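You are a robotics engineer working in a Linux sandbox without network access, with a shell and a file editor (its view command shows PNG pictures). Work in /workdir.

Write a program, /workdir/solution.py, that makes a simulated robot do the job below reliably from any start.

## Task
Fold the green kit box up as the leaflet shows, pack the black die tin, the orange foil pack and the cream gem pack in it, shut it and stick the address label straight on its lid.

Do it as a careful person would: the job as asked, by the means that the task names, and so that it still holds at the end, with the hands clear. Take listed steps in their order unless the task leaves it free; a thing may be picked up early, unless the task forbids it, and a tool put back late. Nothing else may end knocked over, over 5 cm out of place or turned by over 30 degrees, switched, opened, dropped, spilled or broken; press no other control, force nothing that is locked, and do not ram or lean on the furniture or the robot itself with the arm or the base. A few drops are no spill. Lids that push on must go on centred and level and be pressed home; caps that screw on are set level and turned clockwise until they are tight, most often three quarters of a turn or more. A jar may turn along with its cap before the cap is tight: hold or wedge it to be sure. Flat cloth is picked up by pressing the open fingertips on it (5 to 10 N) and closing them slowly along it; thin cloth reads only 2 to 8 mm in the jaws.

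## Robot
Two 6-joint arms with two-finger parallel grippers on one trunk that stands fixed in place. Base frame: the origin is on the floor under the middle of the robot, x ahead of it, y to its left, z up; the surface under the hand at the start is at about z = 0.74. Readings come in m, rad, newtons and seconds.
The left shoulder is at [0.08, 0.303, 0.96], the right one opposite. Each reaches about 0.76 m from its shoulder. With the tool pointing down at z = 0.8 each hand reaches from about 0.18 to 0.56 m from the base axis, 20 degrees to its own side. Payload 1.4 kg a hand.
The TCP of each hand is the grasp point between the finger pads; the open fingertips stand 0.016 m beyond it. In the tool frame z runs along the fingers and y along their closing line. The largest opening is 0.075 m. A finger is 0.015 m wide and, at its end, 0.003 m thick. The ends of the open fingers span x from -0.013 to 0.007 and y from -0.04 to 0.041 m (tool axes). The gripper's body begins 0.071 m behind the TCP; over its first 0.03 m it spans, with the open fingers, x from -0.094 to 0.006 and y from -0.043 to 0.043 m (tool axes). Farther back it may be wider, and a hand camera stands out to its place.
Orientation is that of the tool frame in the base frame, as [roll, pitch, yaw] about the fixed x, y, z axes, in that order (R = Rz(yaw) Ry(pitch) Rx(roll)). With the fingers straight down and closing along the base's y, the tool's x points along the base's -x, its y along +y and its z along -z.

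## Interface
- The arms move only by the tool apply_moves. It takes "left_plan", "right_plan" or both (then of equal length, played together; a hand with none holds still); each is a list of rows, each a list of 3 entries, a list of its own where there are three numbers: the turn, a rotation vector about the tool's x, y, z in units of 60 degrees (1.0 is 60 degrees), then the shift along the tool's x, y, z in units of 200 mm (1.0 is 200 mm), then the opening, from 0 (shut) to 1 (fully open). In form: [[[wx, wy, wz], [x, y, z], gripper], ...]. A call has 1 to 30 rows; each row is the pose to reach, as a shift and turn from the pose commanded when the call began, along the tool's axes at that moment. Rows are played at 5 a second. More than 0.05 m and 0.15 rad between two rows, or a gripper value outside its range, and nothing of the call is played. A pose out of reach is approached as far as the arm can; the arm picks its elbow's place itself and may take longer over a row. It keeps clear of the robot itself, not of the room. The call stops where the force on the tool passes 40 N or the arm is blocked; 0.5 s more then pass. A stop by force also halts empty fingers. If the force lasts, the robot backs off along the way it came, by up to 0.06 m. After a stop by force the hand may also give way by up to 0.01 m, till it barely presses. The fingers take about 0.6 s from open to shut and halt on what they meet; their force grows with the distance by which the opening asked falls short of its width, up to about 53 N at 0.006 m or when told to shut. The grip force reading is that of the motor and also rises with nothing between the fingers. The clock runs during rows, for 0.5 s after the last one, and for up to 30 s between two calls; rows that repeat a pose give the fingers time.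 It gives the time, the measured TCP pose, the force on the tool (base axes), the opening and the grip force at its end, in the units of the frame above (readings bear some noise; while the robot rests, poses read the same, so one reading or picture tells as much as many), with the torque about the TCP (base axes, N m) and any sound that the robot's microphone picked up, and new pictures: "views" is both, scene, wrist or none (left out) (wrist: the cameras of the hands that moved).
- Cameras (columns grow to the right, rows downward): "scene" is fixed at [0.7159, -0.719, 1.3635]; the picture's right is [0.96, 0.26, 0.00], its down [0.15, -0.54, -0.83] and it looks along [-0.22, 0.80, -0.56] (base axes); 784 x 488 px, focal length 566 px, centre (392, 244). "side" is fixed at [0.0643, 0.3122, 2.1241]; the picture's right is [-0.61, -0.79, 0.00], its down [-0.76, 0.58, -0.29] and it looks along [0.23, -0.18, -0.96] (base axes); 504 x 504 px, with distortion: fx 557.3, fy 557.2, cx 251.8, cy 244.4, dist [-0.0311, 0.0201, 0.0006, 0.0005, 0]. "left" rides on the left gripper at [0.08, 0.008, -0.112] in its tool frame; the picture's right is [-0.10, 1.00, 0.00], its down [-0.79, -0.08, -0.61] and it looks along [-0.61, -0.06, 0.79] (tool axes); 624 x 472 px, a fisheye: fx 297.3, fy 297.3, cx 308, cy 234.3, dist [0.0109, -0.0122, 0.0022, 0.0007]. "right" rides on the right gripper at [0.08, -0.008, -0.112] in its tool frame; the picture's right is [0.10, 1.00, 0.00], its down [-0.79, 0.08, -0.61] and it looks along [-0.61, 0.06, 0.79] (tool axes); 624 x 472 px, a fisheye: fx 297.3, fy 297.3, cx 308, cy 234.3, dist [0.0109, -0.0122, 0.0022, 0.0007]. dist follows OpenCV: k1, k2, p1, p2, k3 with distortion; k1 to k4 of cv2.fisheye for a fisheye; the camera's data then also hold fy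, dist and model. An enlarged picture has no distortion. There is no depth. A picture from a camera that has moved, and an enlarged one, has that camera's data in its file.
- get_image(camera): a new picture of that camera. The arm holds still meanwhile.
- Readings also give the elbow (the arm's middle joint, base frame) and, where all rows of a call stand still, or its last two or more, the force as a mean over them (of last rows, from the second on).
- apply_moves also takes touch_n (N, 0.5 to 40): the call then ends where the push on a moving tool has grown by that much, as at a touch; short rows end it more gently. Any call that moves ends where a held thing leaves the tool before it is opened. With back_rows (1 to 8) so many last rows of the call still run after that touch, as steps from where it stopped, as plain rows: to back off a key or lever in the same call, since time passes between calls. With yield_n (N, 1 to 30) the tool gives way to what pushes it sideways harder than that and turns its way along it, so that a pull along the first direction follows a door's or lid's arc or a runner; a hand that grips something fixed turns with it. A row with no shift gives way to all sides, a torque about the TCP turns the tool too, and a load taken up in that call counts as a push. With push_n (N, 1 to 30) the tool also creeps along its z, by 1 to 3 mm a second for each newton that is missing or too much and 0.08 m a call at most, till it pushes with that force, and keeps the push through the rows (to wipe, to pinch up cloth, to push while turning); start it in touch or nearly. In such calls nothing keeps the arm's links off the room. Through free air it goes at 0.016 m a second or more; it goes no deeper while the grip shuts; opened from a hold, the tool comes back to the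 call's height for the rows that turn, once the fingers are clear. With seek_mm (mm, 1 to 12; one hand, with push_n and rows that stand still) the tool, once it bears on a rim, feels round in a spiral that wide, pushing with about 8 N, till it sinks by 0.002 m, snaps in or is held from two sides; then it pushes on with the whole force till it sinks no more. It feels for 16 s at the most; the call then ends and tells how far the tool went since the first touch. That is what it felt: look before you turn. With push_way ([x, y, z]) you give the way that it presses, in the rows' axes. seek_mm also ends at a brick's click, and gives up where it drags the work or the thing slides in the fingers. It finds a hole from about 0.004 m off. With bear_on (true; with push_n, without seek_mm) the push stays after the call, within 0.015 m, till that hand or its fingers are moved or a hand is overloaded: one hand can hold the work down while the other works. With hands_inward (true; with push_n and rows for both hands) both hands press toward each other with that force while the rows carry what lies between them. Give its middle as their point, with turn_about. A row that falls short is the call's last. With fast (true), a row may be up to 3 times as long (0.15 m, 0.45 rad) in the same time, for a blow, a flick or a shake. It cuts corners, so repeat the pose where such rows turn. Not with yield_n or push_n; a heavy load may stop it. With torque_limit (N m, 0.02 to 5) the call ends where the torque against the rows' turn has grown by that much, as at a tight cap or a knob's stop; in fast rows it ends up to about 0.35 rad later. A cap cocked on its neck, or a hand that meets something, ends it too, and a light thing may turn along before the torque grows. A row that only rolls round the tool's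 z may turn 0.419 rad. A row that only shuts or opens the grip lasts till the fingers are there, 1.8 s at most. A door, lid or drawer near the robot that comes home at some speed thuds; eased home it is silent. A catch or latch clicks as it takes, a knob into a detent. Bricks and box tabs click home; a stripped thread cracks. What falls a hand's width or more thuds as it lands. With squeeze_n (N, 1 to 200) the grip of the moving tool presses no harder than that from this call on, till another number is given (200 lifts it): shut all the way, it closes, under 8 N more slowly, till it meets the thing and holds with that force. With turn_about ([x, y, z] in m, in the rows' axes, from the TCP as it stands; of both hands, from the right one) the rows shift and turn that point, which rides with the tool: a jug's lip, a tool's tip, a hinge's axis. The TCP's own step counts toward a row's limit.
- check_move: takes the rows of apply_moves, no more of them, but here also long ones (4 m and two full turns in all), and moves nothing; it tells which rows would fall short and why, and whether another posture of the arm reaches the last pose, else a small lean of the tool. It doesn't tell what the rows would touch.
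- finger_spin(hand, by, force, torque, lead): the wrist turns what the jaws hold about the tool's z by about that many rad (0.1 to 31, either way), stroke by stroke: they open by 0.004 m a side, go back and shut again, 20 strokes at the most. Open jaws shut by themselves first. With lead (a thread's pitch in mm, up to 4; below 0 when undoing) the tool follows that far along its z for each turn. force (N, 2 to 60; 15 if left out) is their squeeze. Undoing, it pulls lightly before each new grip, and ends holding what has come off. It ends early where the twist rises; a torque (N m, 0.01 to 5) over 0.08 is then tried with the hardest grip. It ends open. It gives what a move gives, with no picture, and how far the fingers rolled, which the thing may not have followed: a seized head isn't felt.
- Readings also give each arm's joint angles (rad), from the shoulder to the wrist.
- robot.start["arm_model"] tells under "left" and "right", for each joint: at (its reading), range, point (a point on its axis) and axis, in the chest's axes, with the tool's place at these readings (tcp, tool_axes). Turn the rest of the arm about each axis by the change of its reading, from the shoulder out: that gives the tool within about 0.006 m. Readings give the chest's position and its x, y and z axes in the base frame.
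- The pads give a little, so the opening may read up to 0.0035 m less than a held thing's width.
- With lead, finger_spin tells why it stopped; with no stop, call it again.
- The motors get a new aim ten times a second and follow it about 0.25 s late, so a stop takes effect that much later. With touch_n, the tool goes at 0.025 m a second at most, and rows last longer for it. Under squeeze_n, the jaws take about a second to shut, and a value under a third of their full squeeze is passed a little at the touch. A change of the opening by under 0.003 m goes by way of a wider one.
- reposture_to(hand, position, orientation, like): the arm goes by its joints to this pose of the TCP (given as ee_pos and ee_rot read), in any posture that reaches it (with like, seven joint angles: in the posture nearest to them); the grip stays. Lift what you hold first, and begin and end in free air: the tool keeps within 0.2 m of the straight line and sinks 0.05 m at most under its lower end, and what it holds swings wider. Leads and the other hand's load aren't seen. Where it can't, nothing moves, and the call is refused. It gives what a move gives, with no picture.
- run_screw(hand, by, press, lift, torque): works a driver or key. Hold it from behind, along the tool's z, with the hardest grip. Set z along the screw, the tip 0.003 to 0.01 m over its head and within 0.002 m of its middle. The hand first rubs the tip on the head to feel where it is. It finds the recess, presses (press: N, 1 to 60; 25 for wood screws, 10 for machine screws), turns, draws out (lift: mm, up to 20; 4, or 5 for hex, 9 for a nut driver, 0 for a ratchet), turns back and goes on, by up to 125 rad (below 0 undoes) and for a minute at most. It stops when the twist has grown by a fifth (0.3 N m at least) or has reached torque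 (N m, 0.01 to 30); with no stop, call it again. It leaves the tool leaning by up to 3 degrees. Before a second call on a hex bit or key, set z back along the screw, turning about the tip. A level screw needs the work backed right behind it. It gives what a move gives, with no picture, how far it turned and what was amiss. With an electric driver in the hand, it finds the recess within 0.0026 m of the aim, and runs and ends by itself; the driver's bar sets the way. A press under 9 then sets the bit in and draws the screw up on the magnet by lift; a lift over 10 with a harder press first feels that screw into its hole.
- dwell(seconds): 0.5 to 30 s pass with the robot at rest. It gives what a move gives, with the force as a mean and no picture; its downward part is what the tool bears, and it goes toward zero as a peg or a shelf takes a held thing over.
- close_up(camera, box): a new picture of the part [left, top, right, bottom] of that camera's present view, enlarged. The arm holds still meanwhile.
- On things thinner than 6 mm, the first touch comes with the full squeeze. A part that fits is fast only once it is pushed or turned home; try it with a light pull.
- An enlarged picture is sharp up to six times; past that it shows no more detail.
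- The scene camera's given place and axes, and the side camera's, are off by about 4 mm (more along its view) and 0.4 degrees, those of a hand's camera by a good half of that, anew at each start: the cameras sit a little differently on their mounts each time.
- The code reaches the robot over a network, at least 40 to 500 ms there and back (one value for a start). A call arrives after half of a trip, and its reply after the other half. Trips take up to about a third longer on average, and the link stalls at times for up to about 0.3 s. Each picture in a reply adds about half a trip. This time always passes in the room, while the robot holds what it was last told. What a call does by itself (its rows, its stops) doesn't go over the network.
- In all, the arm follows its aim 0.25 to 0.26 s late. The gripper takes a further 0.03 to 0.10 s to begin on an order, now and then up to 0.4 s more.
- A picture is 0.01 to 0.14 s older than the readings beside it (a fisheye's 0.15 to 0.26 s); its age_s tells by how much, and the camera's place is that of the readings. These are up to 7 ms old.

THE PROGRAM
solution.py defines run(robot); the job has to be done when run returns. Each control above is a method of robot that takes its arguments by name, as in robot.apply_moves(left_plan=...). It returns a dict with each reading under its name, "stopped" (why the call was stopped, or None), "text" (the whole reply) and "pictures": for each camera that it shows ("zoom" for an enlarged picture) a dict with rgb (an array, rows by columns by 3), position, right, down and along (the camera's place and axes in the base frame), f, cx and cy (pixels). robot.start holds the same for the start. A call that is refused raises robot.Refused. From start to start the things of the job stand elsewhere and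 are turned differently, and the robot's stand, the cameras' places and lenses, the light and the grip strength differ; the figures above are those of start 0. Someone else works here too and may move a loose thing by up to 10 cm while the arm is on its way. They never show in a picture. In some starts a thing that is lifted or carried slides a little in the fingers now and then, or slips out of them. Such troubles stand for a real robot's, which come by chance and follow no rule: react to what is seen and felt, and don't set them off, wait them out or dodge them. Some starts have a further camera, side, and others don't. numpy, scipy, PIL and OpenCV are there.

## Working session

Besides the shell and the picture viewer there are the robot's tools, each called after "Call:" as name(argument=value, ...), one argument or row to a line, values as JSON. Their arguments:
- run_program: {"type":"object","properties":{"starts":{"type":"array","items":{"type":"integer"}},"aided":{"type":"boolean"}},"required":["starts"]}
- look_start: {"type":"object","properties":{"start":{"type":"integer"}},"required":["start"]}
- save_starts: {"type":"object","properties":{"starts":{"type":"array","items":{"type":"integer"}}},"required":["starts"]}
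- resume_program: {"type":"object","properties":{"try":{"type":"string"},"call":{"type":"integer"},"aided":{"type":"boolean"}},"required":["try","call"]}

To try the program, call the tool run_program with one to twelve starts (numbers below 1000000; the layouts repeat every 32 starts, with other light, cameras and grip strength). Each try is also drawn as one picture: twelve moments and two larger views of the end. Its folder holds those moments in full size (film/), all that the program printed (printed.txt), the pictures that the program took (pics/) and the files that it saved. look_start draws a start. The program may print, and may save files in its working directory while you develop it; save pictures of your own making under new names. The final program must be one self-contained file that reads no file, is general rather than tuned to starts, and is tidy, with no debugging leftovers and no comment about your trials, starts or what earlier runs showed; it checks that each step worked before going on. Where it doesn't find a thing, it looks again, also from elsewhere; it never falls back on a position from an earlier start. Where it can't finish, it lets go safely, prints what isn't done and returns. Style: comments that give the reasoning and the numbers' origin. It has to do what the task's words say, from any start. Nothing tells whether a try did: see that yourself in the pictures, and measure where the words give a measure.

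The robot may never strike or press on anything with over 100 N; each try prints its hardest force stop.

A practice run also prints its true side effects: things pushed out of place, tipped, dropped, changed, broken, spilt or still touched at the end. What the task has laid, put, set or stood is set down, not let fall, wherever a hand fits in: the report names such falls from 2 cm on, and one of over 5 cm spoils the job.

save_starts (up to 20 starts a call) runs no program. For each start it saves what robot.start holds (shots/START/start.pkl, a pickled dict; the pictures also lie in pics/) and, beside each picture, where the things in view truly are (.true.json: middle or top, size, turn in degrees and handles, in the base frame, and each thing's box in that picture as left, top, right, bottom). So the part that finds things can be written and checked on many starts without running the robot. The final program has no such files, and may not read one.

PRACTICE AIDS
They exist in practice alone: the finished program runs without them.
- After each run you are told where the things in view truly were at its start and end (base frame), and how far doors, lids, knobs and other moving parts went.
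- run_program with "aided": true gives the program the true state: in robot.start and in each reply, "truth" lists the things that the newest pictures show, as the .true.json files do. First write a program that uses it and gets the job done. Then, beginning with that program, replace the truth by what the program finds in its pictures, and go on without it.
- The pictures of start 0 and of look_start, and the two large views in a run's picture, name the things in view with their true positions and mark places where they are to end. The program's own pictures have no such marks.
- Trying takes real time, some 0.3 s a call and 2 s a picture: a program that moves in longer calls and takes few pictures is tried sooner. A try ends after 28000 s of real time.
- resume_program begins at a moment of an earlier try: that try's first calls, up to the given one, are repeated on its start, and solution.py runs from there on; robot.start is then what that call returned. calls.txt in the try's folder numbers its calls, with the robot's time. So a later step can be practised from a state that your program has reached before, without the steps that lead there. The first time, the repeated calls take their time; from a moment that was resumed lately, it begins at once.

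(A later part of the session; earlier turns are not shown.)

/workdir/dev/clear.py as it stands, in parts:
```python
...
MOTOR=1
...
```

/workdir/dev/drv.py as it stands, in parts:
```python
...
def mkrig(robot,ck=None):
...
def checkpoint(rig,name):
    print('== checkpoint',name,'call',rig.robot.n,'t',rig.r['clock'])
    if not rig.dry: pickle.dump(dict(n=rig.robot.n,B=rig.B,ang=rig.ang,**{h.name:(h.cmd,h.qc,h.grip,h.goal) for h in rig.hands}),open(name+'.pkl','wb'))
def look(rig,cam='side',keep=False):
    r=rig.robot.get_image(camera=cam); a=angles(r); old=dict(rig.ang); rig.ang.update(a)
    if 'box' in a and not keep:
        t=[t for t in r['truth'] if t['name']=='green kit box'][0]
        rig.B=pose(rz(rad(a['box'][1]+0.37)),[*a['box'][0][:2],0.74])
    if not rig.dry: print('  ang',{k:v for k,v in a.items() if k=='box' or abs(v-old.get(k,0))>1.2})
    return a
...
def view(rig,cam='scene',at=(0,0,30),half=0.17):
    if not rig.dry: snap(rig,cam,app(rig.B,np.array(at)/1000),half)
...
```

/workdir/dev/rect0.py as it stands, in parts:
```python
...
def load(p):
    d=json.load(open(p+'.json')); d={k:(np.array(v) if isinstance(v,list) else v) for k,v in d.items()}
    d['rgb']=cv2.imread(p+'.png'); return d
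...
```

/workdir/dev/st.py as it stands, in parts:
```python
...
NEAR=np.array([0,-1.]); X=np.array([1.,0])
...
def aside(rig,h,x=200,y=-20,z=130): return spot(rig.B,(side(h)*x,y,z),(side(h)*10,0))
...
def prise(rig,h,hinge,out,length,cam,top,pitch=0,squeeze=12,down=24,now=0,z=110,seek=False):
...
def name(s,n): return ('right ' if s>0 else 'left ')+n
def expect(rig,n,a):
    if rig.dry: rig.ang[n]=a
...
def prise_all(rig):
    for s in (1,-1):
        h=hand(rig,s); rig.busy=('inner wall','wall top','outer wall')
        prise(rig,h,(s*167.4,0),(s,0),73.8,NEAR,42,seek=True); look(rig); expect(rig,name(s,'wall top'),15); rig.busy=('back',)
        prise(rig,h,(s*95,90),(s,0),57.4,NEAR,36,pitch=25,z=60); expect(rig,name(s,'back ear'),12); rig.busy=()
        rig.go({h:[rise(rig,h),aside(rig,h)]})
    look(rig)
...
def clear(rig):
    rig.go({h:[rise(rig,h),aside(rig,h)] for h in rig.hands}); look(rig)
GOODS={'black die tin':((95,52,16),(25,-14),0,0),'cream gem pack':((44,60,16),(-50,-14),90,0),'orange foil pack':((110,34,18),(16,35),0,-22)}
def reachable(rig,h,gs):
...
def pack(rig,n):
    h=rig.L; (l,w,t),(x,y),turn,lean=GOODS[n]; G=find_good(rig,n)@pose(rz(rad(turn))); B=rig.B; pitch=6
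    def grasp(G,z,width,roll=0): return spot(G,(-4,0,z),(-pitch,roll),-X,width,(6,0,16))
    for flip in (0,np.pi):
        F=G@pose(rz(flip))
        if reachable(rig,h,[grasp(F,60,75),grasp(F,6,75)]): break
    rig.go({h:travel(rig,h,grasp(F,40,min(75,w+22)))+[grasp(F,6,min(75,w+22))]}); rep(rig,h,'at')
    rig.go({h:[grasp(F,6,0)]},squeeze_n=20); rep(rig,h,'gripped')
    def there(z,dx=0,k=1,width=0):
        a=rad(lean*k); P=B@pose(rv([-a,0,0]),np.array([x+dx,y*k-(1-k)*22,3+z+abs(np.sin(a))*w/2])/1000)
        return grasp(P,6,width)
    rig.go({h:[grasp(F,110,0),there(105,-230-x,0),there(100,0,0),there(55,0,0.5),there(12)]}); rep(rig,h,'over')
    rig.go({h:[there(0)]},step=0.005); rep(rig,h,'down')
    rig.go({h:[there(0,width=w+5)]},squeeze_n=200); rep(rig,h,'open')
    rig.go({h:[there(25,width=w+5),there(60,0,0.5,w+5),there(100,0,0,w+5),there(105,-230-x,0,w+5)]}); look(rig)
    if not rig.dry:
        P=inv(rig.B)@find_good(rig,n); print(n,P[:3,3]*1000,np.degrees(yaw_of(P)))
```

```bash
cd /workdir && cat dev/base.py dev/mot.py dev/mot2.py dev/drv.py dev/box.py dev/clear.py dev/exp.py
```

```text
import numpy as np, cv2, pickle, json, time
from scipy.spatial.transform import Rotation as Rot
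np.set_printoptions(precision=4, suppress=True, linewidth=200)

def rv(v): return Rot.from_rotvec(v).as_matrix()
def logr(R): return Rot.from_matrix(R).as_rotvec()
def rz(a): return rv([0,0,a])
def pose(R=None,p=None):
    T=np.eye(4)
    if R is not None: T[:3,:3]=R
    if p is not None: T[:3,3]=p
    return T
def inv(T): return pose(T[:3,:3].T,-T[:3,:3].T@T[:3,3])
def app(T,P): return np.asarray(P)@T[:3,:3].T+T[:3,3]
def unit(v): v=np.asarray(v,float); return v/np.linalg.norm(v)
def read_pose(r,h): return pose(Rot.from_euler('xyz',r[h+'_ee_rot']).as_matrix(),r[h+'_ee_pos'])
def cam_pose(c):
    U,_,V=np.linalg.svd(np.array([c['right'],c['down'],c['along']]).T)
    return pose(U@V,c['position'])
def project(c,q):
    """points in camera axes -> pixels"""
    q=np.asarray(q,float); m=c.get('model')
    if m=='fisheye':
        r=np.hypot(q[...,0],q[...,1]); t=np.arctan2(r,q[...,2]); k=c['dist']; t2=t*t
        d=t*(1+t2*(k[0]+t2*(k[1]+t2*(k[2]+t2*k[3]))))
        xy=q[...,:2]*(d/np.maximum(r,1e-9))[...,None]
    else:
        xy=q[...,:2]/np.maximum(q[...,2:],1e-6)
        if m=='radial':
            k=c['dist']; x,y=xy[...,0],xy[...,1]; r2=np.minimum(x*x+y*y,4)
            g=1+r2*(k[0]+r2*(k[1]+r2*k[4]))
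            xy=np.stack([x*g+2*k[2]*x*y+k[3]*(r2+2*x*x),y*g+k[2]*(r2+2*y*y)+2*k[3]*x*y],-1)
    return xy*[c['f'],c.get('fy',c['f'])]+[c['cx'],c['cy']]
def load(p):
    d=json.load(open(p+'.json')); d={k:(np.array(v) if isinstance(v,list) else v) for k,v in d.items()}
    d['rgb']=cv2.imread(p+'.png')[...,::-1].copy(); return d

J6=[0,1,3,4,5,6]
class Kin:
    def __init__(s,m,chest):
        s.q0=np.array(m['at'])[J6]; s.lim=np.array(m['range'])[J6]
        s.pt=np.array(m['point'])[J6]+chest; ax=np.array(m['axis'])[J6]; s.ax=ax/np.linalg.norm(ax,axis=1)[:,None]
        U,_,V=np.linalg.svd(np.array(m['tool_axes']).T); s.T0=pose(U@V,np.array(m['tcp'])+chest)
        s.K=[np.array([[0,-a[2],a[1]],[a[2],0,-a[0]],[-a[1],a[0],0]]) for a in s.ax]; s.K2=[k@k for k in s.K]
    def fk(s,q,jac=False):
        R=np.eye(3); p=np.zeros(3); A=np.empty((6,3)); P=np.empty((6,3))
        for i in range(6):
            A[i]=R@s.ax[i]; P[i]=R@s.pt[i]+p
            d=q[i]-s.q0[i]; Ri=np.eye(3)+np.sin(d)*s.K[i]+(1-np.cos(d))*s.K2[i]
            R=R@Ri; p=P[i]-R@s.pt[i]
        T=pose(R,p)@s.T0
        if jac: return T,np.vstack([np.cross(A,T[:3,3]-P).T,A.T]),P
        return T
    def ik(s,T,q,n=40):
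        q=np.array(q,float)
        for _ in range(n):
            F,J,_p=s.fk(q,True); e=np.r_[T[:3,3]-F[:3,3],0.2*logr(T[:3,:3]@F[:3,:3].T)]
            if np.linalg.norm(e)<1e-5: break
            J[3:]*=0.2
            dq=J.T@np.linalg.solve(J@J.T+1e-5*np.eye(6),e); dq*=min(1,0.4/np.abs(dq).max())
            q=np.clip(q+dq,s.lim[:,0],s.lim[:,1])
        return q,np.linalg.norm(e)
def joints(r,h): return np.array(r[h+'_joint angles'])[J6]
DOWN=np.diag([-1.,1,-1])
def down(yaw=0,tilt=0,roll=0):
    """fingers down; yaw (deg) about the vertical, tilt>0 points the fingers away from the camera side, roll about the tool's x"""
    return rz(np.radians(yaw))@rv([0,-np.radians(tilt),0])@rv([np.radians(roll),0,0])@DOWN
from base import *
def dT(x): return pose(rv(x[:3]),x[3:6])
def between(A,B,t): return pose(A[:3,:3]@rv(logr(A[:3,:3].T@B[:3,:3])*t),A[:3,3]+(B[:3,3]-A[:3,3])*t)
def gravity(k,q):
    T,J,P=k.fk(q,True); A=J[3:].T
    pts=[(P[1]+P[2])/2,P[2],(P[2]+P[3])/2,P[3],P[4],P[5],app(T,[-0.03,0,-0.09])]; m=[0.6,0.6,0.5,0.45,0.4,0.4,0.6]; first=[1,1,2,2,3,4,5]
    tau=np.zeros(6)
    for p,mm,f in zip(pts,m,first):
        tau[:f+1]+=(A[:f+1]*np.cross(p-P[:f+1],[0,0,-9.81*mm])).sum(1)
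    return tau
class Hand:
    def __init__(s,name,start,model,chest):
        s.name=name; s.kin=Kin(model[name],chest); s.cal=np.zeros(30); s.update(start); s.cmd=s.read.copy(); s.qc=s.q.copy(); s.grip=min(1.0,start[name+'_width']/0.075)
    def update(s,r):
        s.read=read_pose(r,s.name); s.q=joints(r,s.name); s.width=r[s.name+'_width']; s.force=np.array(r[s.name+'_wrist_force'])
    def true_of(s,q):
        y=s.cal; tau=gravity(s.kin,q); P=s.kin.fk(q+y[:6]+y[12:18]*tau+y[18:24]*np.tanh(tau/0.1))
        return pose(None,s.kin.pt[0])@dT(y[24:30])@pose(None,-s.kin.pt[0])@P
    @property
    def pose(s): return s.true_of(s.q)@inv(s.kin.fk(s.q))@s.read
    @property
    def aim(s): return s.true_of(s.qc)
    def solve(s,T,q):
        for _ in range(3):
            G=T@inv(s.true_of(q))@s.kin.fk(q); q,e=s.kin.ik(G,q)
        return G,q,e
class Rig:
    def __init__(s,robot,model=None,chest=None):
        s.robot=robot; st=robot.start; s.r=st
        model=model or st['arm_model']; chest=np.array(st['chest position']) if chest is None else chest
        s.L=Hand('left',st,model,chest); s.R=Hand('right',st,model,chest); s.hands=[s.L,s.R]
    def take(s,r):
        s.r=r
        for h in s.hands: h.update(r)
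        return r
    def move(s,paths,step=0.04,turn=0.14,hold=0,**opt):
        """paths: {hand:[pose or (pose,grip)]}, equal lengths, true poses"""
        n=len(next(iter(paths.values()))); seq={h:[] for h in paths}; cur={h:(h.aim,h.grip) for h in paths}
        for i in range(n):
            nxt={h:(p[i] if isinstance(p[i],tuple) else (p[i],cur[h][1])) for h,p in paths.items()}
            k=int(max(1,*[np.ceil(max(np.linalg.norm(nxt[h][0][:3,3]-cur[h][0][:3,3])/step,np.linalg.norm(logr(cur[h][0][:3,:3].T@nxt[h][0][:3,:3]))/turn)-1e-6) for h in paths]))
            for h in paths: seq[h]+=[(between(cur[h][0],nxt[h][0],j/k),cur[h][1]+(nxt[h][1]-cur[h][1])*j/k) for j in range(1,k+1)]
            cur=nxt
        sol={}
        for h in paths:
            seq[h]+=[seq[h][-1]]*hold; q=h.qc; sol[h]=[]
            for T,g in seq[h]:
                G,q,e=h.solve(T,q)
                if e>1e-3: raise RuntimeError(f'{h.name} cannot reach {T[:3,3]} {e} {q}')
                sol[h].append((G,q,g))
        n=len(sol[h]); qs=[[x[1:] for x in sol[k]] if k in sol else [(k.qc,k.grip)]*n for k in s.hands]
        g=min(gap(s.L.kin,a,s.R.kin,b) for a,b in zip(*qs))
        if g[0]<0.012: print('    gap',round(g[0]*1000),g[1])
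        for a in range(0,n,30):
            plan={}
            for h in paths:
                plan[h.name+'_plan']=[[(logr((inv(h.cmd)@G)[:3,:3])/np.radians(60)).tolist(),((inv(h.cmd)@G)[:3,3]/0.2).tolist(),float(np.clip(g,0,1))] for G,q,g in sol[h][a:a+30]]
            r=s.take(s.robot.apply_moves(**plan,**opt))
            for h in paths: h.cmd,h.qc,h.grip=sol[h][a:a+30][-1]
            extra=[l for l in r['text'].split('\n') if not l.startswith(('left_','right_','chest','clock','truth')) and 'joints allow' not in l and 'stops so far' not in l]
            if any(extra): print('   ',extra)
            if r['stopped'] or 'push_n' in opt or 'yield_n' in opt or 'out of reach' in r['text']:
                for h in paths: h.cmd=h.read.copy(); h.qc=h.q.copy()
                if r['stopped']: break
        return r
    def repost(s,h,T):
        G,q,e=h.solve(T,h.q)
        r=s.take(s.robot.reposture_to(hand=h.name,position=G[:3,3].tolist(),orientation=Rot.from_matrix(G[:3,:3]).as_euler('xyz').tolist()))
        h.cmd=G; h.qc=q; return r
_T=np.array([[-12,61,22,13],[-23,93,-4,10],[-1,64,-48,12],[-61,54,-49,9],[-97,31,-87,15],[-18,37,-100,11],[-43,11,-116,9],[-53,12,-188,58],[20,18,-113,8],[23,2,-167,12],[136,13,-126,0],[90,0,-126,15],[0,0,0,15],[0,30,-20,15]])/1000
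_T=np.vstack([_T,_T*[1,-1,1,1]])
def balls(k,q,g):
    T=_T.copy(); f=np.abs(T[:,1])>0.05; T[f,1]-=np.sign(T[f,1])*(1-g)*0.0375
    F,J,P=k.fk(q,True); w=[P[2]+(P[3]-P[2])*u for u in (.7,.85,1)]+[(P[3]+app(F,[-.044,0,-.166]))/2]
    return np.vstack([app(F,T[:,:3]),w]),np.r_[_T[:,3],.045,.07,.068,.043]
def gap(kl,ql,kr,qr):
    a,r=balls(kl,*ql); b,_=balls(kr,*qr)
    d=np.linalg.norm(a[:,None]-b,axis=-1)-r[:,None]-r; i,j=np.unravel_index(d.argmin(),d.shape); n=len(_T)
    return d.min(),[int(k%(n//2)) if k<n else 'w%d'%(k-n) for k in (i,j)]
from mot import *
STIFF=np.array([370,370,370,19,16,12.])
TIP=np.array([0,0,0.016])
class Goal:
    def __init__(s,T,grip=None,force=(0,0,0),at=TIP): s.T=T; s.grip=grip; s.force=np.array(force,float); s.at=np.array(at,float)
    def toward(s,o,t): 
        at=s.at if not o.force.any() else o.at if not s.force.any() else s.at+(o.at-s.at)*t
        return Goal(between(s.T,o.T,t),s.grip+(o.grip-s.grip)*t,s.force+(o.force-s.force)*t,at)
    def shifted(s,d): return Goal(pose(None,d)@s.T,s.grip,s.force,s.at)
    def but(s,**k):
        g=Goal(s.T,s.grip,s.force,s.at)
        for a,b in k.items(): setattr(g,a,b if a=='grip' else np.array(b,float))
        return g
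def apart(A,B): return np.linalg.norm(A[:3,3]-B[:3,3]),np.linalg.norm(logr(A[:3,:3].T@B[:3,:3]))
class Rig2(Rig):
    def __init__(s,*a):
        super().__init__(*a)
        for h in s.hands: h.goal=None
    def command(s,h,g,q):
        G,q,e=h.solve(g.T,q)
        if e>1e-3: raise RuntimeError(f'{h.name} cannot reach {g.T[:3,3]} {e:.3f} {q}')
        if g.force.any():
            F,J,_=h.kin.fk(q,True); G=h.kin.fk(q+J.T@np.r_[g.force,np.cross(F[:3,:3]@g.at,g.force)]/STIFF)
        return G,q,g
    def go(s,paths,**opt):
        held={h:[h.goal] for h in s.hands if h not in paths and h.goal}
        for k in range(3):
            r=s.go1(paths,**opt)
            if not r['stopped'] or 'left the tool' not in r['text']: break
            done=min(s.done,max(len(p) for p in paths.values())-1)
            paths={**{h:p[min(done,len(p)-1):] for h,p in paths.items()},**held}
        return r
    def go1(s,paths,step=0.04,turn=0.13,hold=0,**opt):
        import re; ends=[]
        n=max(len(p) for p in paths.values()); sol={}
        for h in paths: sol[h]=[(h.cmd,h.qc,h.goal or Goal(h.aim,h.grip))]
        for i in range(n):
            cur={h:sol[h][-1] for h in paths}; nxt={h:p[min(i,len(p)-1)] for h,p in paths.items()}
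            nxt={h:g if g.grip is not None else g.but(grip=cur[h][2].grip) for h,g in nxt.items()}
            d=np.max([apart(cur[h][2].T,nxt[h].T) for h in paths],0); k=max(1,int(np.ceil(max(d[0]/step,d[1]/turn)-1e-6)))
            while True:
                part={h:[cur[h]] for h in paths}
                for h in paths:
                    for j in range(1,k+1): part[h].append(s.command(h,cur[h][2].toward(nxt[h],j/k),part[h][-1][1]))
                d=np.max([apart(a[0],b[0]) for p in part.values() for a,b in zip(p,p[1:])],0)
                if d[0]<0.049 and d[1]<0.148: break
                k+=1
                if k>80: raise RuntimeError('jump')
            for h in paths: sol[h]+=part[h][1:]
            ends.append(len(sol[h])-1)
        for h in paths: sol[h]=sol[h][1:]+sol[h][-1:]*hold
        n=len(sol[h]); qs=[[(x[1],x[2].grip) for x in sol[k]] if k in sol else [(k.qc,k.grip)]*n for k in s.hands]
        g=min((gap(s.L.kin,a,s.R.kin,b) for a,b in zip(*qs)),key=lambda x:x[0])
        if g[0]<0.012: print('    gap',round(g[0]*1000),g[1])
        if getattr(s,'watch',None): s.watch(sol)
        for a in range(0,n,30):
            plan={}
            for h in paths:
                plan[h.name+'_plan']=[[(logr((inv(h.cmd)@G)[:3,:3])/np.radians(60)).tolist(),((inv(h.cmd)@G)[:3,3]/0.2).tolist(),float(np.clip(g.grip,0,1))] for G,q,g in sol[h][a:a+30]]
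            r=s.take(s.robot.apply_moves(**plan,**opt))
            for h in paths: h.cmd,h.qc,h.goal=sol[h][a:a+30][-1]; h.grip=h.goal.grip
            extra=[l[:200] for l in r['text'].split('\n') if not l.startswith(('left_','right_','chest','clock','truth')) and 'joints allow' not in l and 'stops so far' not in l]
            if any(extra): print('   ',extra)
            if r['stopped'] or 'out of reach' in r['text']:
                for h in (s.hands if r['stopped'] else paths): h.cmd=h.read.copy(); h.qc=h.q.copy(); h.goal=None
                if r['stopped']:
                    m=re.search(r'in row (\d+)',r['text']); s.done=int(np.searchsorted(ends,a+(int(m[1]) if m else 0))); break
        return r
    def repost(s,h,g):
        r=super().repost(h,g.T); h.goal=None; return r
from exp import *
from mot2 import *
import copy
class Count:
    """counts the calls, as calls.txt does"""
    def __init__(s,robot,n=0): s.robot=robot; s.n=n; s.start=robot.start; s.Refused=robot.Refused
    def __getattr__(s,k):
        f=getattr(s.robot,k)
        def g(**a): s.n+=1; return f(**a)
        return g
def mkrig(robot,ck=None):
    dry=isinstance(robot,Dry)
    if not dry: quiet()
    s=pickle.load(open('/workdir/shots/5/start.pkl','rb'))
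    rig=Rig2(Count(robot),s['arm_model'],np.array(s['chest position'])); cal5(rig); rig.dry=dry; rig.B=B5; rig.ang={}
    rig.busy=()
    if dry:
        from clear import clearance,wrist
        def watch(sol):
            for h,rows in sol.items():
                m={}
                for G,q,g in rows:
                    for k,v in clearance(inv(rig.B)@g.T,g.grip*75,rig.ang,app(inv(rig.B),wrist(h.kin,q))).items(): m[k]=min(m.get(k,99),v)
                bad={f'{k[0]}/{k[1]}':round(v) for k,v in m.items() if v<5 and not any(b in k[1] for b in rig.busy) and not (k[0]=='tip' and k[1]=='floor')}
                if bad: print('  call',rig.robot.n+1,sys._getframe(3).f_code.co_name,sys._getframe(3).f_lineno,h.name,bad)
        rig.watch=watch
    if ck:
        d=pickle.load(open(ck,'rb')); rig.robot.n=d['n']; rig.B=d['B']; rig.ang=d['ang']
        for h in rig.hands:
            h.cmd,h.qc,h.grip,h.goal=d[h.name]
            if dry:
                j=np.zeros(7); j[J6]=h.qc; robot.r[h.name+'_joint angles']=j; robot.put(h.name,h.cmd,h.grip); h.update(robot.r)
    return rig
def checkpoint(rig,name):
    print('== checkpoint',name,'call',rig.robot.n,'t',rig.r['clock'])
    if not rig.dry: pickle.dump(dict(n=rig.robot.n,B=rig.B,ang=rig.ang,**{h.name:(h.cmd,h.qc,h.grip,h.goal) for h in rig.hands}),open(name+'.pkl','wb'))
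def look(rig,cam='side',keep=False):
    r=rig.robot.get_image(camera=cam); a=angles(r); old=dict(rig.ang); rig.ang.update(a)
    if 'box' in a and not keep:
        t=[t for t in r['truth'] if t['name']=='green kit box'][0]
        rig.B=pose(rz(rad(a['box'][1]+0.37)),[*a['box'][0][:2],0.74])
    if not rig.dry: print('  ang',{k:v for k,v in a.items() if k=='box' or abs(v-old.get(k,0))>1.2})
    return a
def where(h,B):
    return app(inv(B)@h.pose,h.goal.at if h.goal else TIP)*1000
def rep(rig,h,msg=''):
    if rig.dry: return
    B=rig.B; g=h.goal or Goal(h.pose); p=(app(inv(B)@g.T,g.at)*1000)
    print(msg,h.name[0],'goal',p.round(0),'err',(where(h,B)-p).round(1),'rot',np.degrees(B[:3,:3].T@logr(h.pose[:3,:3]@g.T[:3,:3].T)).round(1),'F',(B[:3,:3].T@h.force).round(0),'w',round(h.width*1000,1))
def view(rig,cam='scene',at=(0,0,30),half=0.17):
    if not rig.dry: snap(rig,cam,app(rig.B,np.array(at)/1000),half)
def check(rig,paths,show=False):
    plan={}
    for h,p in paths.items():
        q=h.qc; rows=[]
        for g in p:
            try: G,q,_=rig.command(h,g,q)
            except RuntimeError: return 'ik'
            D=inv(h.cmd)@G; rows.append([(logr(D[:3,:3])/rad(60)).tolist(),(D[:3,3]/0.2).tolist(),float(g.grip)])
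        plan[h.name+'_plan']=rows
    r=rig.robot.check_move(**plan)
    if show: print(r.keys(),r['text'])
    return r['text']
from base import *
# name: parent, point on the crease, direction away from it, outline of the right half or of the right-hand panel (mm)
def both(half): return half+[(-x,y) for x,y in half[::-1]]
PANELS={'floor':(None,(0,0),(0,1),both([(98.4,-61.5),(98.4,61.5)])),
 'front wall':('floor',(0,-61.5),(0,-1),both([(0.1,-120.4),(7.4,-123.5),(10.5,-130.9),(95,-130.9),(95,-61.5)])),
 'back wall':('floor',(0,61.5),(0,1),both([(95,61.5),(95,128.5),(88,130.5)])),
 'lid':('back wall',(0,130.5),(0,1),both([(86.8,130.5),(86.8,250.2)])),
 'tuck flap':('lid',(0,250.2),(0,1),both([(82.1,250.2),(82.2,292.1),(78.6,302.5),(71.4,308.8),(62.7,312)]))}
for s,n in ((1,'right '),(-1,'left ')):
    for name,parent,p,outline in (
      ('front ear','front wall',(95,-95),[(95,-128.9),(127.9,-126.6),(152.6,-112.9),(152.5,-69),(149,-65),(95,-65)]),
      ('back ear','back wall',(95,95),[(95,65),(149,65),(152.4,69),(152.3,112.1),(127.3,125.7),(95,128.5)]),
      ('outer wall','floor',(98.4,0),[(98.4,-61.5),(105,-63.2),(167.4,-62.8),(167.4,62.6),(105,62.8),(98.4,61.5)]),
      ('wall top',n+'outer wall',(167.4,0),[(167.4,-59),(174.1,-58.6),(174.1,58.4),(167.4,58.8)]),
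      ('inner wall',n+'wall top',(174.1,0),[(174.1,-58.6),(241.2,-55.7),(241.2,-42),(245,-41),(245,-23),(241.2,-22),(241.2,22),(245,23),(245,41),(241.2,42),(241.2,55.7),(174.1,58.4)]),
      ('lid wing','lid',(86.8,190),[(86.8,130.5),(99.7,135.8),(110.9,141.4),(123.5,152),(135.9,167),(146.8,183.7),(146.8,221.8),(86.8,243)])):
        PANELS[n+name]=(parent,(s*p[0],p[1]),(s,0),[(s*x,y) for x,y in outline])
def unfold(ang):
    """pose of each panel: carries its points in the flat blank to where they stand (mm, box axes)"""
    T={}
    for n,(parent,p,out,_) in PANELS.items():
        if parent is None: T[n]=np.eye(4); continue
        R=rv(np.array([out[1],-out[0],0])*np.radians(ang.get(n,0))); p=np.r_[p,1.5]
        T[n]=T[parent]@pose(R,p-R@p)
    return T
from box import *
from scipy.ndimage import distance_transform_edt
GR={}
for n,(_,_,_,o) in PANELS.items():
    m=np.ones((640,700),np.uint8); cv2.fillPoly(m,[np.round(np.array(o)+[350,230]).astype(np.int32)],0); GR[n]=distance_transform_edt(m)
def cloud(w,right):
    P={'tip':[],'finger':[],'body':[],'cam':[]}
    for z in np.arange(16,-70,-4.):
        xg=np.interp(-z,[-16,10,27,40,52],[-6.5,-28,-45,-60,-94]); t=np.interp(-z,[-16,12,30,46,50],[2.5,6.5,12,21,30])
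        for x in np.linspace(xg,6,int((6-xg)/4)+2):
            for y in (w/2,w/2+t/2,w/2+t): P['tip' if z>-14 else 'finger']+=[(x,y,z),(x,-y,z)]
    def block(k,x,y,z):
        g=np.stack(np.meshgrid(*[np.linspace(a,b,int(abs(b-a)/5)+2) for a,b in (x,y,z)]),-1).reshape(-1,3)
        P[k]+=list(g[((g==g.min(0))|(g==g.max(0))).any(1)])
    block('body',(-94,6),(-45,45),(-88,-71)); block('body',(-94,-70),(-16,16),(-106,-88)); block('body',(-72,-16),(-27,27),(-200,-88)); block('cam',(78,107),(-25,25),(-142,-108)); block('cam',(0,80),(-8,8),(-135,-120))
    return {k:np.array(v) for k,v in P.items()}
CL={}
def wrist(kin,q):
    F,J,P=kin.fk(q,True); A=J[3:].T; out=[]; c=app(F,[-0.044,0,0]); z=F[:3,2]
    c=c+z*((P[4]-c)@z); a=A[4]*MOTOR; u=A[3]; v=np.cross(a,u); t=np.linspace(0,6.28,24)[:,None]; ring=np.cos(t)*u+np.sin(t)*v
    for d in np.linspace(0.035,0.097,8): out.append(c+a*d+ring*0.03)
    out.append(c+a*0.097+ring*0.015)
    e=unit(P[2]-P[3]); v=np.cross(e,u); p4=P[3]+u*((c-P[3])@u)
    for d in np.arange(-0.035,0.25,0.01): out.append(p4+e*d+(np.cos(t)*u+np.sin(t)*v)*0.034)
    return np.vstack(out)
MOTOR=1
def clearance(T,w,ang,arm=None):
    """T: tool pose in box axes (m)"""
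    w=int(round(w/2)*2)
    if w not in CL: CL[w]=cloud(w,0)
    T=T.copy(); T[:3,3]*=1000; F=unfold(ang); out={}
    for k,P in list(CL[w].items())+[('arm',None)]:
        Pb=app(T,P) if k!='arm' else arm*1000
        if k!='tip': out[k,'table']=Pb[:,2].min()
        for n,M in F.items():
            q=app(inv(M),Pb); near=np.abs(q[:,2]-1.5)<15
            if near.any():
                q=q[near]; d=GR[n][np.clip(q[:,1]+230.5,0,639).astype(int),np.clip(q[:,0]+350.5,0,699).astype(int)]
                out[k,n]=(np.hypot(d,np.maximum(0,np.abs(q[:,2]-1.5)-1.5))).min()
    return out
from mot import *
import os
rad=np.radians
def cal5(rig):
    d=np.radians
    rig.L.cal=np.r_[d([-0.63,0.12,0.12,0.69,-1.36,0.8]),d([-0.03,-0.01,-0.01]),[-0.0002,0.0019,-0.001],d([0,0.02,0.06,0.22,0.07,-0.02]),d([0,0,0,0.17,0.07,-0.17]),d([0.34,-0.82,0.02]),[0.0024,0.0013,-0.0008]]
    rig.R.cal=np.r_[d([-0.1,-0.65,0.45,-2.27,-1.58,-1.69]),d([-0.07,0.11,0.04]),[0.001,0.0008,0.002],d([0,0.04,0,0.16,-0.03,0]),d([0,-0.02,0.01,0.2,0.09,0.02]),d([-0.13,-0.24,0]),[-0.0061,-0.0021,-0.0002]]
def mkrig(robot):
    s=pickle.load(open('/workdir/shots/5/start.pkl','rb'))
    rig=Rig(robot,s['arm_model'],np.array(s['chest position'])); cal5(rig); return rig
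B5=pose(rz(np.radians(-84)+0.0064),[0.387,0.028,0.740])
def angles(r):
    o={}
    for t in r.get('truth',[]):
        if 'now' in t: o[t['name'][14:]]=t['now']
        elif t['name']=='green kit box': o['box']=(t['centre'],t['yaw'],t['tilt'])
    return o
def snap(rig,cam='scene',at=(0.39,0.028,0.78),half=0.2):
    c=rig.robot.start['pictures'].get(cam) if 'pictures' in rig.robot.start and cam in rig.robot.start['pictures'] else pickle.load(open('/workdir/shots/5/start.pkl','rb'))['pictures'][cam]
    q=app(inv(cam_pose(c)),at); uv=project(c,q); w=half/q[2]*c['f']; H,W=c['rgb'].shape[:2]; h=w*H/W
    r=rig.robot.close_up(camera=cam,box=[int(max(0,uv[0]-w)),int(max(0,uv[1]-h)),int(min(W,uv[0]+w)),int(min(H,uv[1]+h))])
    print('  snap',angles(r)); return r
def tip(B,p,R,pt=(0,0,16)):
    """tool pose with tool point pt (mm) at box point p (mm); R in world axes"""
    return pose(R,app(B,np.array(p)/1000)-R@(np.array(pt)/1000))
def rep(rig,h,B,msg='',pt=(0,0,16)):
    print(msg,h.name,'t',rig.r['clock'],'tip',(app(inv(B)@h.pose,np.array(pt)/1000)*1000).round(1),'aim',(app(inv(B)@h.aim,np.array(pt)/1000)*1000).round(1),'F',(B[:3,:3].T@h.force).round(1),'w',h.width,rig.r['stopped'])
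def ori(z,x):
    z=unit(z); x=unit(np.array(x,float)-z*(z@x)); return np.array([x,np.cross(z,x),z]).T
def P(B,p,z,x,pt=(0,0,16)): return tip(B,p,B[:3,:3]@ori(z,x),pt)
def sd(a): return np.sin(rad(a))
def cd(a): return np.cos(rad(a))
def ang(rig,*names,cam='side'):
    r=rig.robot.get_image(camera=cam); a=angles(r); print('  ang',{k:v for k,v in a.items() if k=='box' or abs(v)>0.25})
import sys
def quiet(): sys.stdout=open('log.txt','w',buffering=1)
def lean(v):
    """tool z for a wrist that leans by |v| degrees toward the horizontal direction v"""
    v=np.array(v,float); a=np.linalg.norm(v); d=v/max(a,1e-9); return np.array([-d[0]*sd(a),-d[1]*sd(a),-cd(a)])
def Q(B,p,v,cam,pt=(0,0,16)): return P(B,p,lean(v),np.array(list(cam)+[0])[:3],pt)
class Dry:
    """stand-in robot that goes exactly where it is told"""
    Refused=Exception
    def __init__(s):
        s.start=pickle.load(open('/workdir/shots/5/start.pkl','rb')); s.r=dict(s.start); s.r.update(text='',stopped=None,truth=[])
        s.k={h:Kin(s.start['arm_model'][h],np.array(s.start['chest position'])) for h in ('left','right')}
    def put(s,h,T,g=None):
        q,e=s.k[h].ik(T,joints(s.r,h),100); j=np.zeros(7); j[J6]=q
        if e>1e-3: print('   DRY unreachable',h,T[:3,3],e,q)
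        s.r[h+'_joint angles']=j; s.r[h+'_ee_pos']=T[:3,3]; s.r[h+'_ee_rot']=Rot.from_matrix(T[:3,:3]).as_euler('xyz')
        if g is not None: s.r[h+'_width']=g*0.075
    def apply_moves(s,**k):
        for h in ('left','right'):
            T=read_pose(s.r,h)
            for w,p,g in k.get(h+'_plan',[]): s.put(h,T@pose(rv(np.array(w)*np.radians(60)),np.array(p)*0.2),g)
        return dict(s.r)
    def reposture_to(s,hand,position,orientation,**k): s.put(hand,pose(Rot.from_euler('xyz',orientation).as_matrix(),position)); return dict(s.r)
    def get_image(s,**k): return dict(s.r)
    close_up=dwell=get_image
def hold(B,s,p,l=42): return (Q(B,p,(s*l,0),(0,-1),(0,0,16)),0)
class Panel:
    def __init__(s,B,hinge,out,length,cam,side=(0,0)): s.B=B; s.hinge=np.array(hinge,float); s.out=np.array(out,float); s.n=length; s.cam=cam; s.side=np.array(side,float)
    def at(s,th,r,l=12,dz=0,side=0,w=32):
        v=s.out*l+s.side*side; sg=np.sign(ori(lean(v),np.r_[s.cam,0])[:2,1]@s.out); s.pt=(0,sg*(w/2+1),16)
        return (Q(s.B,np.r_[s.hinge+s.out*r*cd(th),r*sd(th)+dz],v,s.cam,s.pt),w/75)
def flick(rig,h,p,l=10,inter=18,top=30,dth=15,gap=8):
    rig.move({h:[p.at(0,p.n+gap,l,12)]})
    rig.move({h:[p.at(0,p.n+gap,l,-2)]},step=0.005)
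    rig.move({h:[p.at(0,p.n-inter,l,-2)]},step=0.007); rep(rig,h,p.B,pt=p.pt)
    rig.move({h:[p.at(t,p.n-inter,l,(inter)*sd(t)) for t in np.arange(dth,top+1,dth)]+[p.at(top,p.n+20,l),p.at(top,p.n+20,l,10)]},step=0.05); ang(rig,cam=h.name)
```

```bash
cd /workdir && cat dev/fit0.py dev/fit1.py dev/lg.sh dev/mont.py; ls start0/pics; ls runs | tail -5
```

```text
import sys; sys.path.insert(0,'/workdir/dev')
from base import *
from scipy.optimize import least_squares
from scipy.ndimage import map_coordinates
import glob
HALF=np.array([(10.5,-130.7),(95.8,-130.7),(95.8,-128.5),(127.5,-126),(152.5,-111.5),(152.5,-69),(149,-65),(96,-65),
 (98.4,-61.5),(105,-63),(168.3,-63),(168.3,-58.5),(241.7,-55.5),(241.7,-43),(241.7,-21),(241.7,21),(241.7,43),(241.7,55.5),(168.3,58.5),(168.3,63),(152,63),(149,65),(152.5,69),(152.5,111.5),(127.5,126),(95.8,128.5),
 (88,130.5),(100,133),(112,140),(124,150.5),(136,164),(147.5,180),(147.5,220),(88,241),(88,249),(83,249),(83,292),(80,302),(73,309),(63,312),(0,312)],float)
SEG=[(0,1),(2,3),(3,4),(4,5),(10,11),(11,12),(12,13),(14,15),(16,17),(17,18),(18,19),(19,20),(22,23),(23,24),(27,28),(28,29),(29,30),(30,31),(31,32),(32,33),(35,36),(36,37),(37,38),(38,39),(39,40)]
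SEG+=[(9,10)]
def samples(H,step=3.0):
    out=[]
    for a,b in SEG:
        L=np.linalg.norm(HALF[b]-HALF[a]); n=max(1,int(L/step))
        for t in (np.arange(n)+.5)/n:
            if (a,b)==(9,10) and t<0.8: continue
            for sx in (1,-1): out.append((a,b,t,sx))
    return np.array(out)
S=samples(HALF)
def pts(H):
    a=H[S[:,0].astype(int)]; b=H[S[:,1].astype(int)]; t=S[:,2:3]
    p=a+(b-a)*t; d=(b-a)/np.linalg.norm(b-a,axis=1)[:,None]; n=np.c_[d[:,1],-d[:,0]]
    p=p*np.c_[S[:,3],np.ones(len(S))]; n=n*np.c_[S[:,3],np.ones(len(S))]
    return p/1000,n
def model(H,T):  # T camera in box frame (z=0 table)
    p,n=pts(H); face=((T[:2,3]-p)*n).sum(1)>0
    P=np.c_[p,np.where(face,0,0.003)]
    return P,np.c_[n,0*n[:,0]]
def measure(c,T,H,rng):
    P,N=model(H,T); Ti=inv(T); q=app(Ti,P); uv=project(c,q)
    t=project(c,app(Ti,P+0.001*np.c_[-N[:,1],N[:,0],N[:,2]]))-uv; t/=np.linalg.norm(t,axis=1)[:,None]
    n=np.c_[t[:,1],-t[:,0]]; n*=np.sign((n*(project(c,app(Ti,P+0.001*N))-uv)).sum(1))[:,None]
    s=np.arange(-rng-4,rng+4.01,0.5); xy=uv[:,None]+s[None,:,None]*n[:,None]
    im=c['lin']; h,w=im.shape[:2]
    pr=np.stack([map_coordinates(im[...,k],[xy[...,1],xy[...,0]],order=1,mode='nearest') for k in range(3)],-1)
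    g=pr[:,2:,0]-pr[:,:-2,0]; g=g[:,7:-7]; ins=pr[:,:-16]; outs=pr[:,16:]
    ok=(ins[...,1]>1.2*ins[...,0])&(outs[...,0]>outs[...,1]*0.98)&(outs[...,0]>1.8*ins[...,0])
    sc=np.where(ok,g,0); k=sc.argmax(1); i=np.arange(len(k)); good=(sc[i,k]>3)&(k>0)&(k<g.shape[1]-1)&(q[:,2]>0)&(uv[:,0]>5)&(uv[:,0]<w-5)&(uv[:,1]>5)&(uv[:,1]<h-5)
    k=np.clip(k,1,g.shape[1]-2); a,b,d=g[i,k-1],g[i,k],g[i,k+1]; off=np.clip(0.5*(a-d)/np.minimum(a-2*b+d,-1e-6),-1,1)
    m=uv+n*(s[8:-8][k]+0.5*off)[:,None]
    return good,m,n
def dT(x): return pose(rv(x[:3]),x[3:6])
def fit(c,T,H,rngs=(25,15,8,4,2)):
    for rng in rngs:
        good,m,n=measure(c,T,H,rng); P,N=model(H,T); P=P[good]; m=m[good]; n=n[good]
        f=lambda x: np.r_[((project(c,app(inv(T@dT(x)),P))-m)*n).sum(1),x[:3]*10,x[3:]*30]
        r=least_squares(f,np.zeros(6),loss='soft_l1' if rng>8 else 'cauchy',f_scale=max(0.4,rng/10)); T=T@dT(r.x)
    return T,good.sum(),np.median(np.abs(r.fun))
if __name__=='__main__':
    s,log=pickle.load(open('runs/005_start5/log.pkl','rb'))
    B=pose(rz(np.radians(-84)),[0.387,0.028,0.740])
    H=HALF.copy(); V=[]
    for h,Tc,r,p in log:
        c=p['pictures'][h]; c['lin']=c['rgb'].astype(np.float32)
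        T0=inv(B)@cam_pose(c); T,n,e=fit(c,T0,H)
        V.append([h,r,c,T0,T,n,e])
    for it in range(3):
        U=[v for v in V if v[5]>120 and v[6]<0.6]
        M=[measure(v[2],v[4],H,2) for v in U]
        def f(x):
            Hh=H+x[:H.size].reshape(-1,2); out=[(Hh-HALF).ravel()*0.3,[(Hh[10,0]+Hh[11,0]+Hh[18,0]+Hh[19,0]-4*167.4)*20]]
            for j,(v,(g,m,n)) in enumerate(zip(U,M)):
                T=v[4]@dT(x[H.size+6*j:H.size+6*j+6]*0.001); P,N=model(Hh,v[4])
                out.append(((project(v[2],app(inv(T),P[g]))-m[g])*n[g]).sum(1))
            return np.concatenate(out)
        r=least_squares(f,np.zeros(H.size+6*len(U)),loss='cauchy',f_scale=0.4,max_nfev=8)
        H=H+r.x[:H.size].reshape(-1,2); print('med',np.median(np.abs(r.fun)),len(U))
        for v in V: v[4],v[5],v[6]=fit(v[2],v[4],H,(4,2))
    print(H.round(1).tolist())
    for h,r,c,T0,T,n,e in V:
        Tt=read_pose(r,h); X=inv(Tt)@cam_pose(c); tr=B@T@inv(X); D=inv(Tt)@tr
        print(h,n,round(e,2),'tcp err world mm',((tr-Tt)[:3,3]*1000).round(1),'tool rot deg',np.degrees(logr(D[:3,:3])).round(1),'q',joints(r,h).round(2))
    pickle.dump((B,H,V),open('/tmp/fit0.pkl','wb'))
import sys; sys.path.insert(0,'/workdir/dev')
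from base import *
from scipy.optimize import least_squares
def dT(x): return pose(rv(x[:3]),x[3:6])
B,H,V=pickle.load(open('/tmp/fit0.pkl','rb'))
s,log=pickle.load(open('runs/005_start5/log.pkl','rb'))
K={h:Kin(s['arm_model'][h],np.array(s['chest position'])) for h in ('left','right')}
def grav(k,q):
    T,J,P=k.fk(q,True); A=J[3:].T
    pts=[(P[1]+P[2])/2,P[2],(P[2]+P[3])/2,P[3],P[4],P[5],app(T,[-0.03,0,-0.09])]; m=[0.6,0.6,0.5,0.45,0.4,0.4,0.6]; first=[1,1,2,2,3,4,5]
    tau=np.zeros(6)
    for p,mm,f in zip(pts,m,first):
        for j in range(f+1): tau[j]+=A[j]@np.cross(p-P[j],[0,0,-9.81*mm])
    return tau
for mode in ('off','off+g','off+g+sign','off+base','all'):
    def f(x,show=False):
        out=[]; Bb=B@pose(rz(x[0]),[x[1],x[2],0])
        for h,r,c,T0,T,n,e in V:
            y=x[3:].reshape(2,-1)[0 if h=='left' else 1]; q=joints(r,h); Tt=read_pose(r,h); X=inv(Tt)@cam_pose(c)
            tau=grav(K[h],q); dq=y[:6]+(y[12:18]*tau if 'g' in mode or mode=='all' else 0)+(y[18:24]*np.tanh(tau/0.1) if 'sign' in mode or mode=='all' else 0)
            P=K[h].fk(q+dq)@inv(K[h].fk(q))@Tt
            if 'base' in mode or mode=='all': P=pose(None,K[h].pt[0])@dT(y[24:30])@pose(None,-K[h].pt[0])@P
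            D=inv(P)@Bb@T@inv(dT(y[6:12]))@inv(X)
            out.append(np.r_[P[:3,:3]@D[:3,3]*1000,np.degrees(logr(D[:3,:3]))*5])
        if show: return np.array(out)
        pr=np.tile(np.r_[[0.03]*6,[0.003]*3,[0.002]*3,[0.005]*6,[0.005]*6,[0.005]*3,[0.003]*3],2)
        return np.r_[np.ravel(out),x[3:]/pr*0.5,x[0]/0.005*0.5,x[1:3]/0.0004*0.5]
    r=least_squares(f,np.zeros(63)); o=f(r.x,True)
    print(mode,'rms mm',o[:,:3].std(0),'deg',o[:,3:].std(0)/5,r.x[:3])
    for y in r.x[3:].reshape(2,-1): print('  off',np.degrees(y[:6]).round(2),'cam',np.degrees(y[6:9]).round(2),(y[9:12]*1000).round(1),'g',np.degrees(y[12:18]).round(2),'s',np.degrees(y[18:24]).round(2),'base',np.degrees(y[24:27]).round(2),(y[27:]*1000).round(1))
    if mode=='off+g+sign': print(o.round(1))
print([grav(K[v[0]],joints(v[1],v[0])).round(1) for v in V[:13]])
#!/bin/bash
cd /workdir; d=$(ls -d runs/*|tail -1); grep -v "^  snap" $d/log.txt | sed "s/'box': (\[\([^]]*\), 0.74.\], /B(\1 /; s/'//g; s/right /R/g; s/left /L/g; s/  */ /g" | grep -v "${1:-zzz}" | cut -c1-${2:-200}
import sys, cv2, numpy as np
def mont(ims,cols,w,out='/tmp/a.png',labels=None):
    ims=[cv2.imread(i) if isinstance(i,str) else i for i in ims]
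    ims=[cv2.resize(i,(w,int(i.shape[0]*w/i.shape[1])),interpolation=cv2.INTER_AREA if i.shape[1]>w else cv2.INTER_CUBIC) for i in ims]
    if labels:
        for i,l in zip(ims,labels): cv2.putText(i,str(l),(4,16),0,0.55,(0,255,255),2)
    h=max(i.shape[0] for i in ims); rows=(len(ims)+cols-1)//cols
    W=np.zeros((rows*h,cols*w,3),np.uint8)
    for k,i in enumerate(ims): W[k//cols*h:k//cols*h+i.shape[0],k%cols*w:(k%cols+1)*w]=i
    cv2.imwrite(out,W)
if __name__=='__main__':
    fs=sys.argv[3:]
    mont(fs,int(sys.argv[1]),int(sys.argv[2]),labels=[f.split('/')[-1][:-4] for f in fs])
000_left.json
000_left.png
000_right.json
000_right.png
000_scene.json
000_scene.png
000_side.json
000_side.png
040_start5
041_start5
042_start5
043_start5
044_start5
```

View /workdir/start0/pics/000_scene.png

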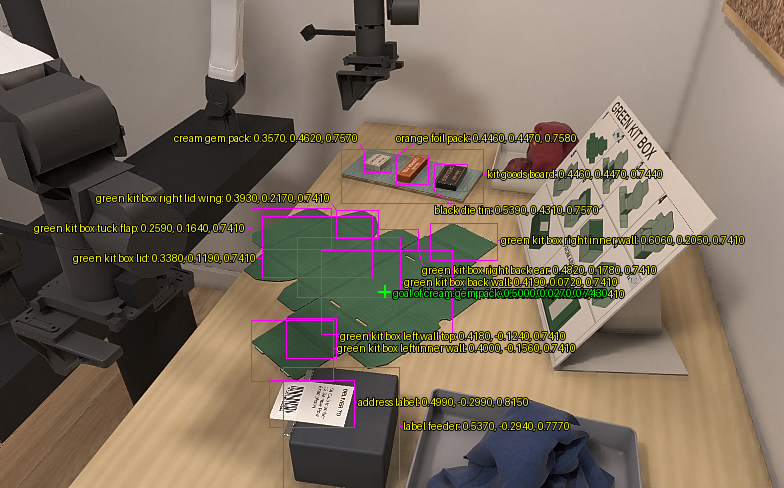

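```bash
cd /workdir && ls runs/040_start5 runs/040_start5/pics | head -40; cat runs/040_start5/log.txt | cut -c1-200 | tail -30
```

```text
runs/040_start5:
calls.txt
film
film.png
log.txt
packed.pkl
pics
printed.txt
solution.py

runs/040_start5/pics:
216_side.json
216_side.png
217_side.json
217_side.png
225_side.json
225_side.png
226_side.json
226_side.png
227_side.json
227_side.png
235_side.json
235_side.png
236_side.json
236_side.png
237_side.json
237_side.png
245_side.json
245_side.png
246_side.json
246_side.png
247_zoom.json
247_zoom.png
at l goal [-358.  111.   14.] err [ 1.3  0.3 -0.7] rot [-0.1  0.2  0.2] F [ 1. -4.  2.] w 74.1
gripped l goal [-358.  111.   14.] err [ 1.6  1.  -0.8] rot [0.1 0.3 0. ] F [-1.  1.  2.] w 51.7
over l goal [-28. -15.  24.] err [-2.  -0.5  4.3] rot [0.2 0.2 0.3] F [-0. -0.  1.] w 51.7
down l goal [-28. -15.  12.] err [-1.7  1.9  2.4] rot [0.3 0.2 0.4] F [ 0. -1.  1.] w 51.7
open l goal [-28. -15.  12.] err [-0.8  3.1  2.3] rot [0.3 0.1 0.1] F [-1. -4.  0.] w 56.8
  ang {'box': ([0.388, 0.001, 0.741], -90.0, 0)}
black die tin [-30.064   -9.8061   3.    ] -0.36999999999999894
at l goal [-346.  -67.   14.] err [ 0.5  2.5 -0.3] rot [ 0.1 -0.1 -0.3] F [0. 0. 2.] w 74.5
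gripped l goal [-346.  -67.   14.] err [-0.2  2.8 -0.7] rot [ 0.1 -0.2  0. ] F [0. 1. 2.] w 58.9
over l goal [ 48. -14.  26.] err [0.2 3.2 0.4] rot [0.6 0.3 0.5] F [-3. -5.  1.] w 58.9
down l goal [ 48. -14.  14.] err [-0.2  2.1  2.2] rot [0.4 0.2 0.2] F [-1.  0.  3.] w 58.9
open l goal [ 48. -14.  14.] err [-0.1  2.   1.8] rot [0.3 0.1 0.2] F [-2. -1.  3.] w 64.9
  ang {'box': ([0.398, -0.005, 0.741], -84.0, 0)}
cream gem pack [ 42.8361 -21.8877   3.    ] -90.36999999999999
at l goal [-355.   53.   14.] err [0.6 1.  1.6] rot [0.  0.1 0.1] F [-0.  0.  1.] w 55.7
gripped l goal [-355.   53.   14.] err [0.3 1.1 0.9] rot [ 0.1  0.1 -0. ] F [ 1. -3.  1.] w 33.1
over l goal [-18.  33.  26.] err [-1.8 -0.3  3.5] rot [-0.5 -0.1  0.3] F [-0. -0.  1.] w 33.1
down l goal [-18.  33.  14.] err [1.4 4.5 5. ] rot [ 0.8 -0.5  0.4] F [-3. -1.  4.] w 33.1
open l goal [-18.  33.  14.] err [2.5 6.8 6.4] rot [ 1.5 -0.7  0.5] F [-0.  0.  2.] w 39.1
  ang {'box': ([0.401, -0.005, 0.741], -85.0, 0)}
orange foil pack [-19.1556  41.9769   3.    ] 0.6299999999999999
== checkpoint packed call 199 t 404.1
  snap {'box': ([0.401, -0.005, 0.741], -85.0, 0), 'right wall top': 90.2, 'left lid wing': 0.3, 'right lid wing': 0.3, 'right front ear': 89.5, 'right outer wall': 89.6, 'left wall top': 89.9, 'right
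```

```bash
cd /workdir && python - <<'E'
import re
s=open('dev/clear.py').read()
s=s.replace("a=A[4]*MOTOR;","a=A[4]*(1 if kin.pt[0][1]>0 else -1);").replace("MOTOR=1\n","")
open('dev/clear.py','w').write(s)
s=open('dev/st.py').read()
s=s.replace("prise(rig,h,(s*167.4,0),(s,0),73.8,NEAR,42,seek=True); look(rig); expect(rig,name(s,'wall top'),15)","prise(rig,h,(s*174.1,0),(s,0),67.1,NEAR,42); look(rig); expect(rig,name(s,'inner wall'),15)")
s=s.replace("'black die tin':((95,52,16),(25,-14),0,0),'cream gem pack':((44,60,16),(-50,-14),90,0),'orange foil pack':((110,34,18),(16,35),0,-22)","'black die tin':((95,52,16),(25,-14),0,0),'cream gem pack':((44,60,16),(-50,-14),90,0),'orange foil pack':((110,34,18),(0,35),0,-22)")
open('dev/st.py','w').write(s)
E
cat > solution.py <<'E'
import sys
sys.path.insert(0,'/workdir/dev')
from st import *
def run(robot):
    rig=mkrig(robot,'/workdir/runs/039_start5/tray.pkl')
    rig.go({rig.R:[aside(rig,rig.R,260,-20,130)]})
    for n in GOODS: pack(rig,n)
    checkpoint(rig,'packed'); view(rig,'side')
if __name__=='__main__': run(Dry())
E
python solution.py; python - <<'E'
import pickle,sys
sys.path.insert(0,'dev')
from st import *
d=pickle.load(open('runs/039_start5/tray.pkl','rb')); print(d['ang'],d['B'])
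E
```

```text
  call 178 pack 202 left {'finger/right wall top': 5}
  call 179 pack 203 left {'finger/front wall': 0, 'finger/right wall top': 5}
  call 186 pack 202 left {'arm/tuck flap': 4}
  call 187 pack 203 left {'finger/front wall': 0, 'arm/tuck flap': 4}
  call 195 pack 203 left {'finger/right wall top': 4, 'finger/right inner wall': 2}
== checkpoint packed call 197 t 0.0
{'box': ([0.391, 0.001, 0.741], -91.0, 0), 'right outer wall': 89.6, 'left outer wall': 89.6, 'right wall top': 90.3, 'left wall top': 90.0, 'right inner wall': 89.1, 'right front ear': 89.5, 'left back ear': 89.5, 'left front ear': 89.5, 'left inner wall': 89.4, 'right back ear': 89.6, 'front wall': 89.5, 'back wall': 84.3, 'right lid wing': 0.4, 'lid': 0.2, 'left lid wing': 0.3} [[-0.011   0.9999  0.      0.391 ]
 [-0.9999 -0.011  -0.      0.001 ]
 [-0.      0.      1.      0.74  ]
 [ 0.      0.      0.      1.    ]]
```

```bash
cd /workdir && python - <<'E'
s=open('dev/st.py').read()
import re
a=s.index("GOODS={"); b=s.index("\n",a)
s=s[:a]+"GOODS={'black die tin':((95,52,16),(28,-14),0,0),'orange foil pack':((110,34,18),(22,35),0,-22),'cream gem pack':((44,60,16),(-60,-10),90,0)}"+s[b:]
s=s.replace("B=rig.B; pitch=6","B=rig.B; pitch=16")
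open('dev/st.py','w').write(s)
E
python solution.py
```

```text
  call 179 pack 203 left {'finger/front wall': 0}
  call 193 pack 201 left {'arm/tuck flap': 0}
  call 194 pack 202 left {'arm/lid': 3, 'arm/tuck flap': 0}
  call 195 pack 203 left {'finger/front wall': 0, 'arm/lid': 3, 'arm/tuck flap': 0}
  call 196 pack 204 left {'arm/tuck flap': 0}
== checkpoint packed call 197 t 0.0
```

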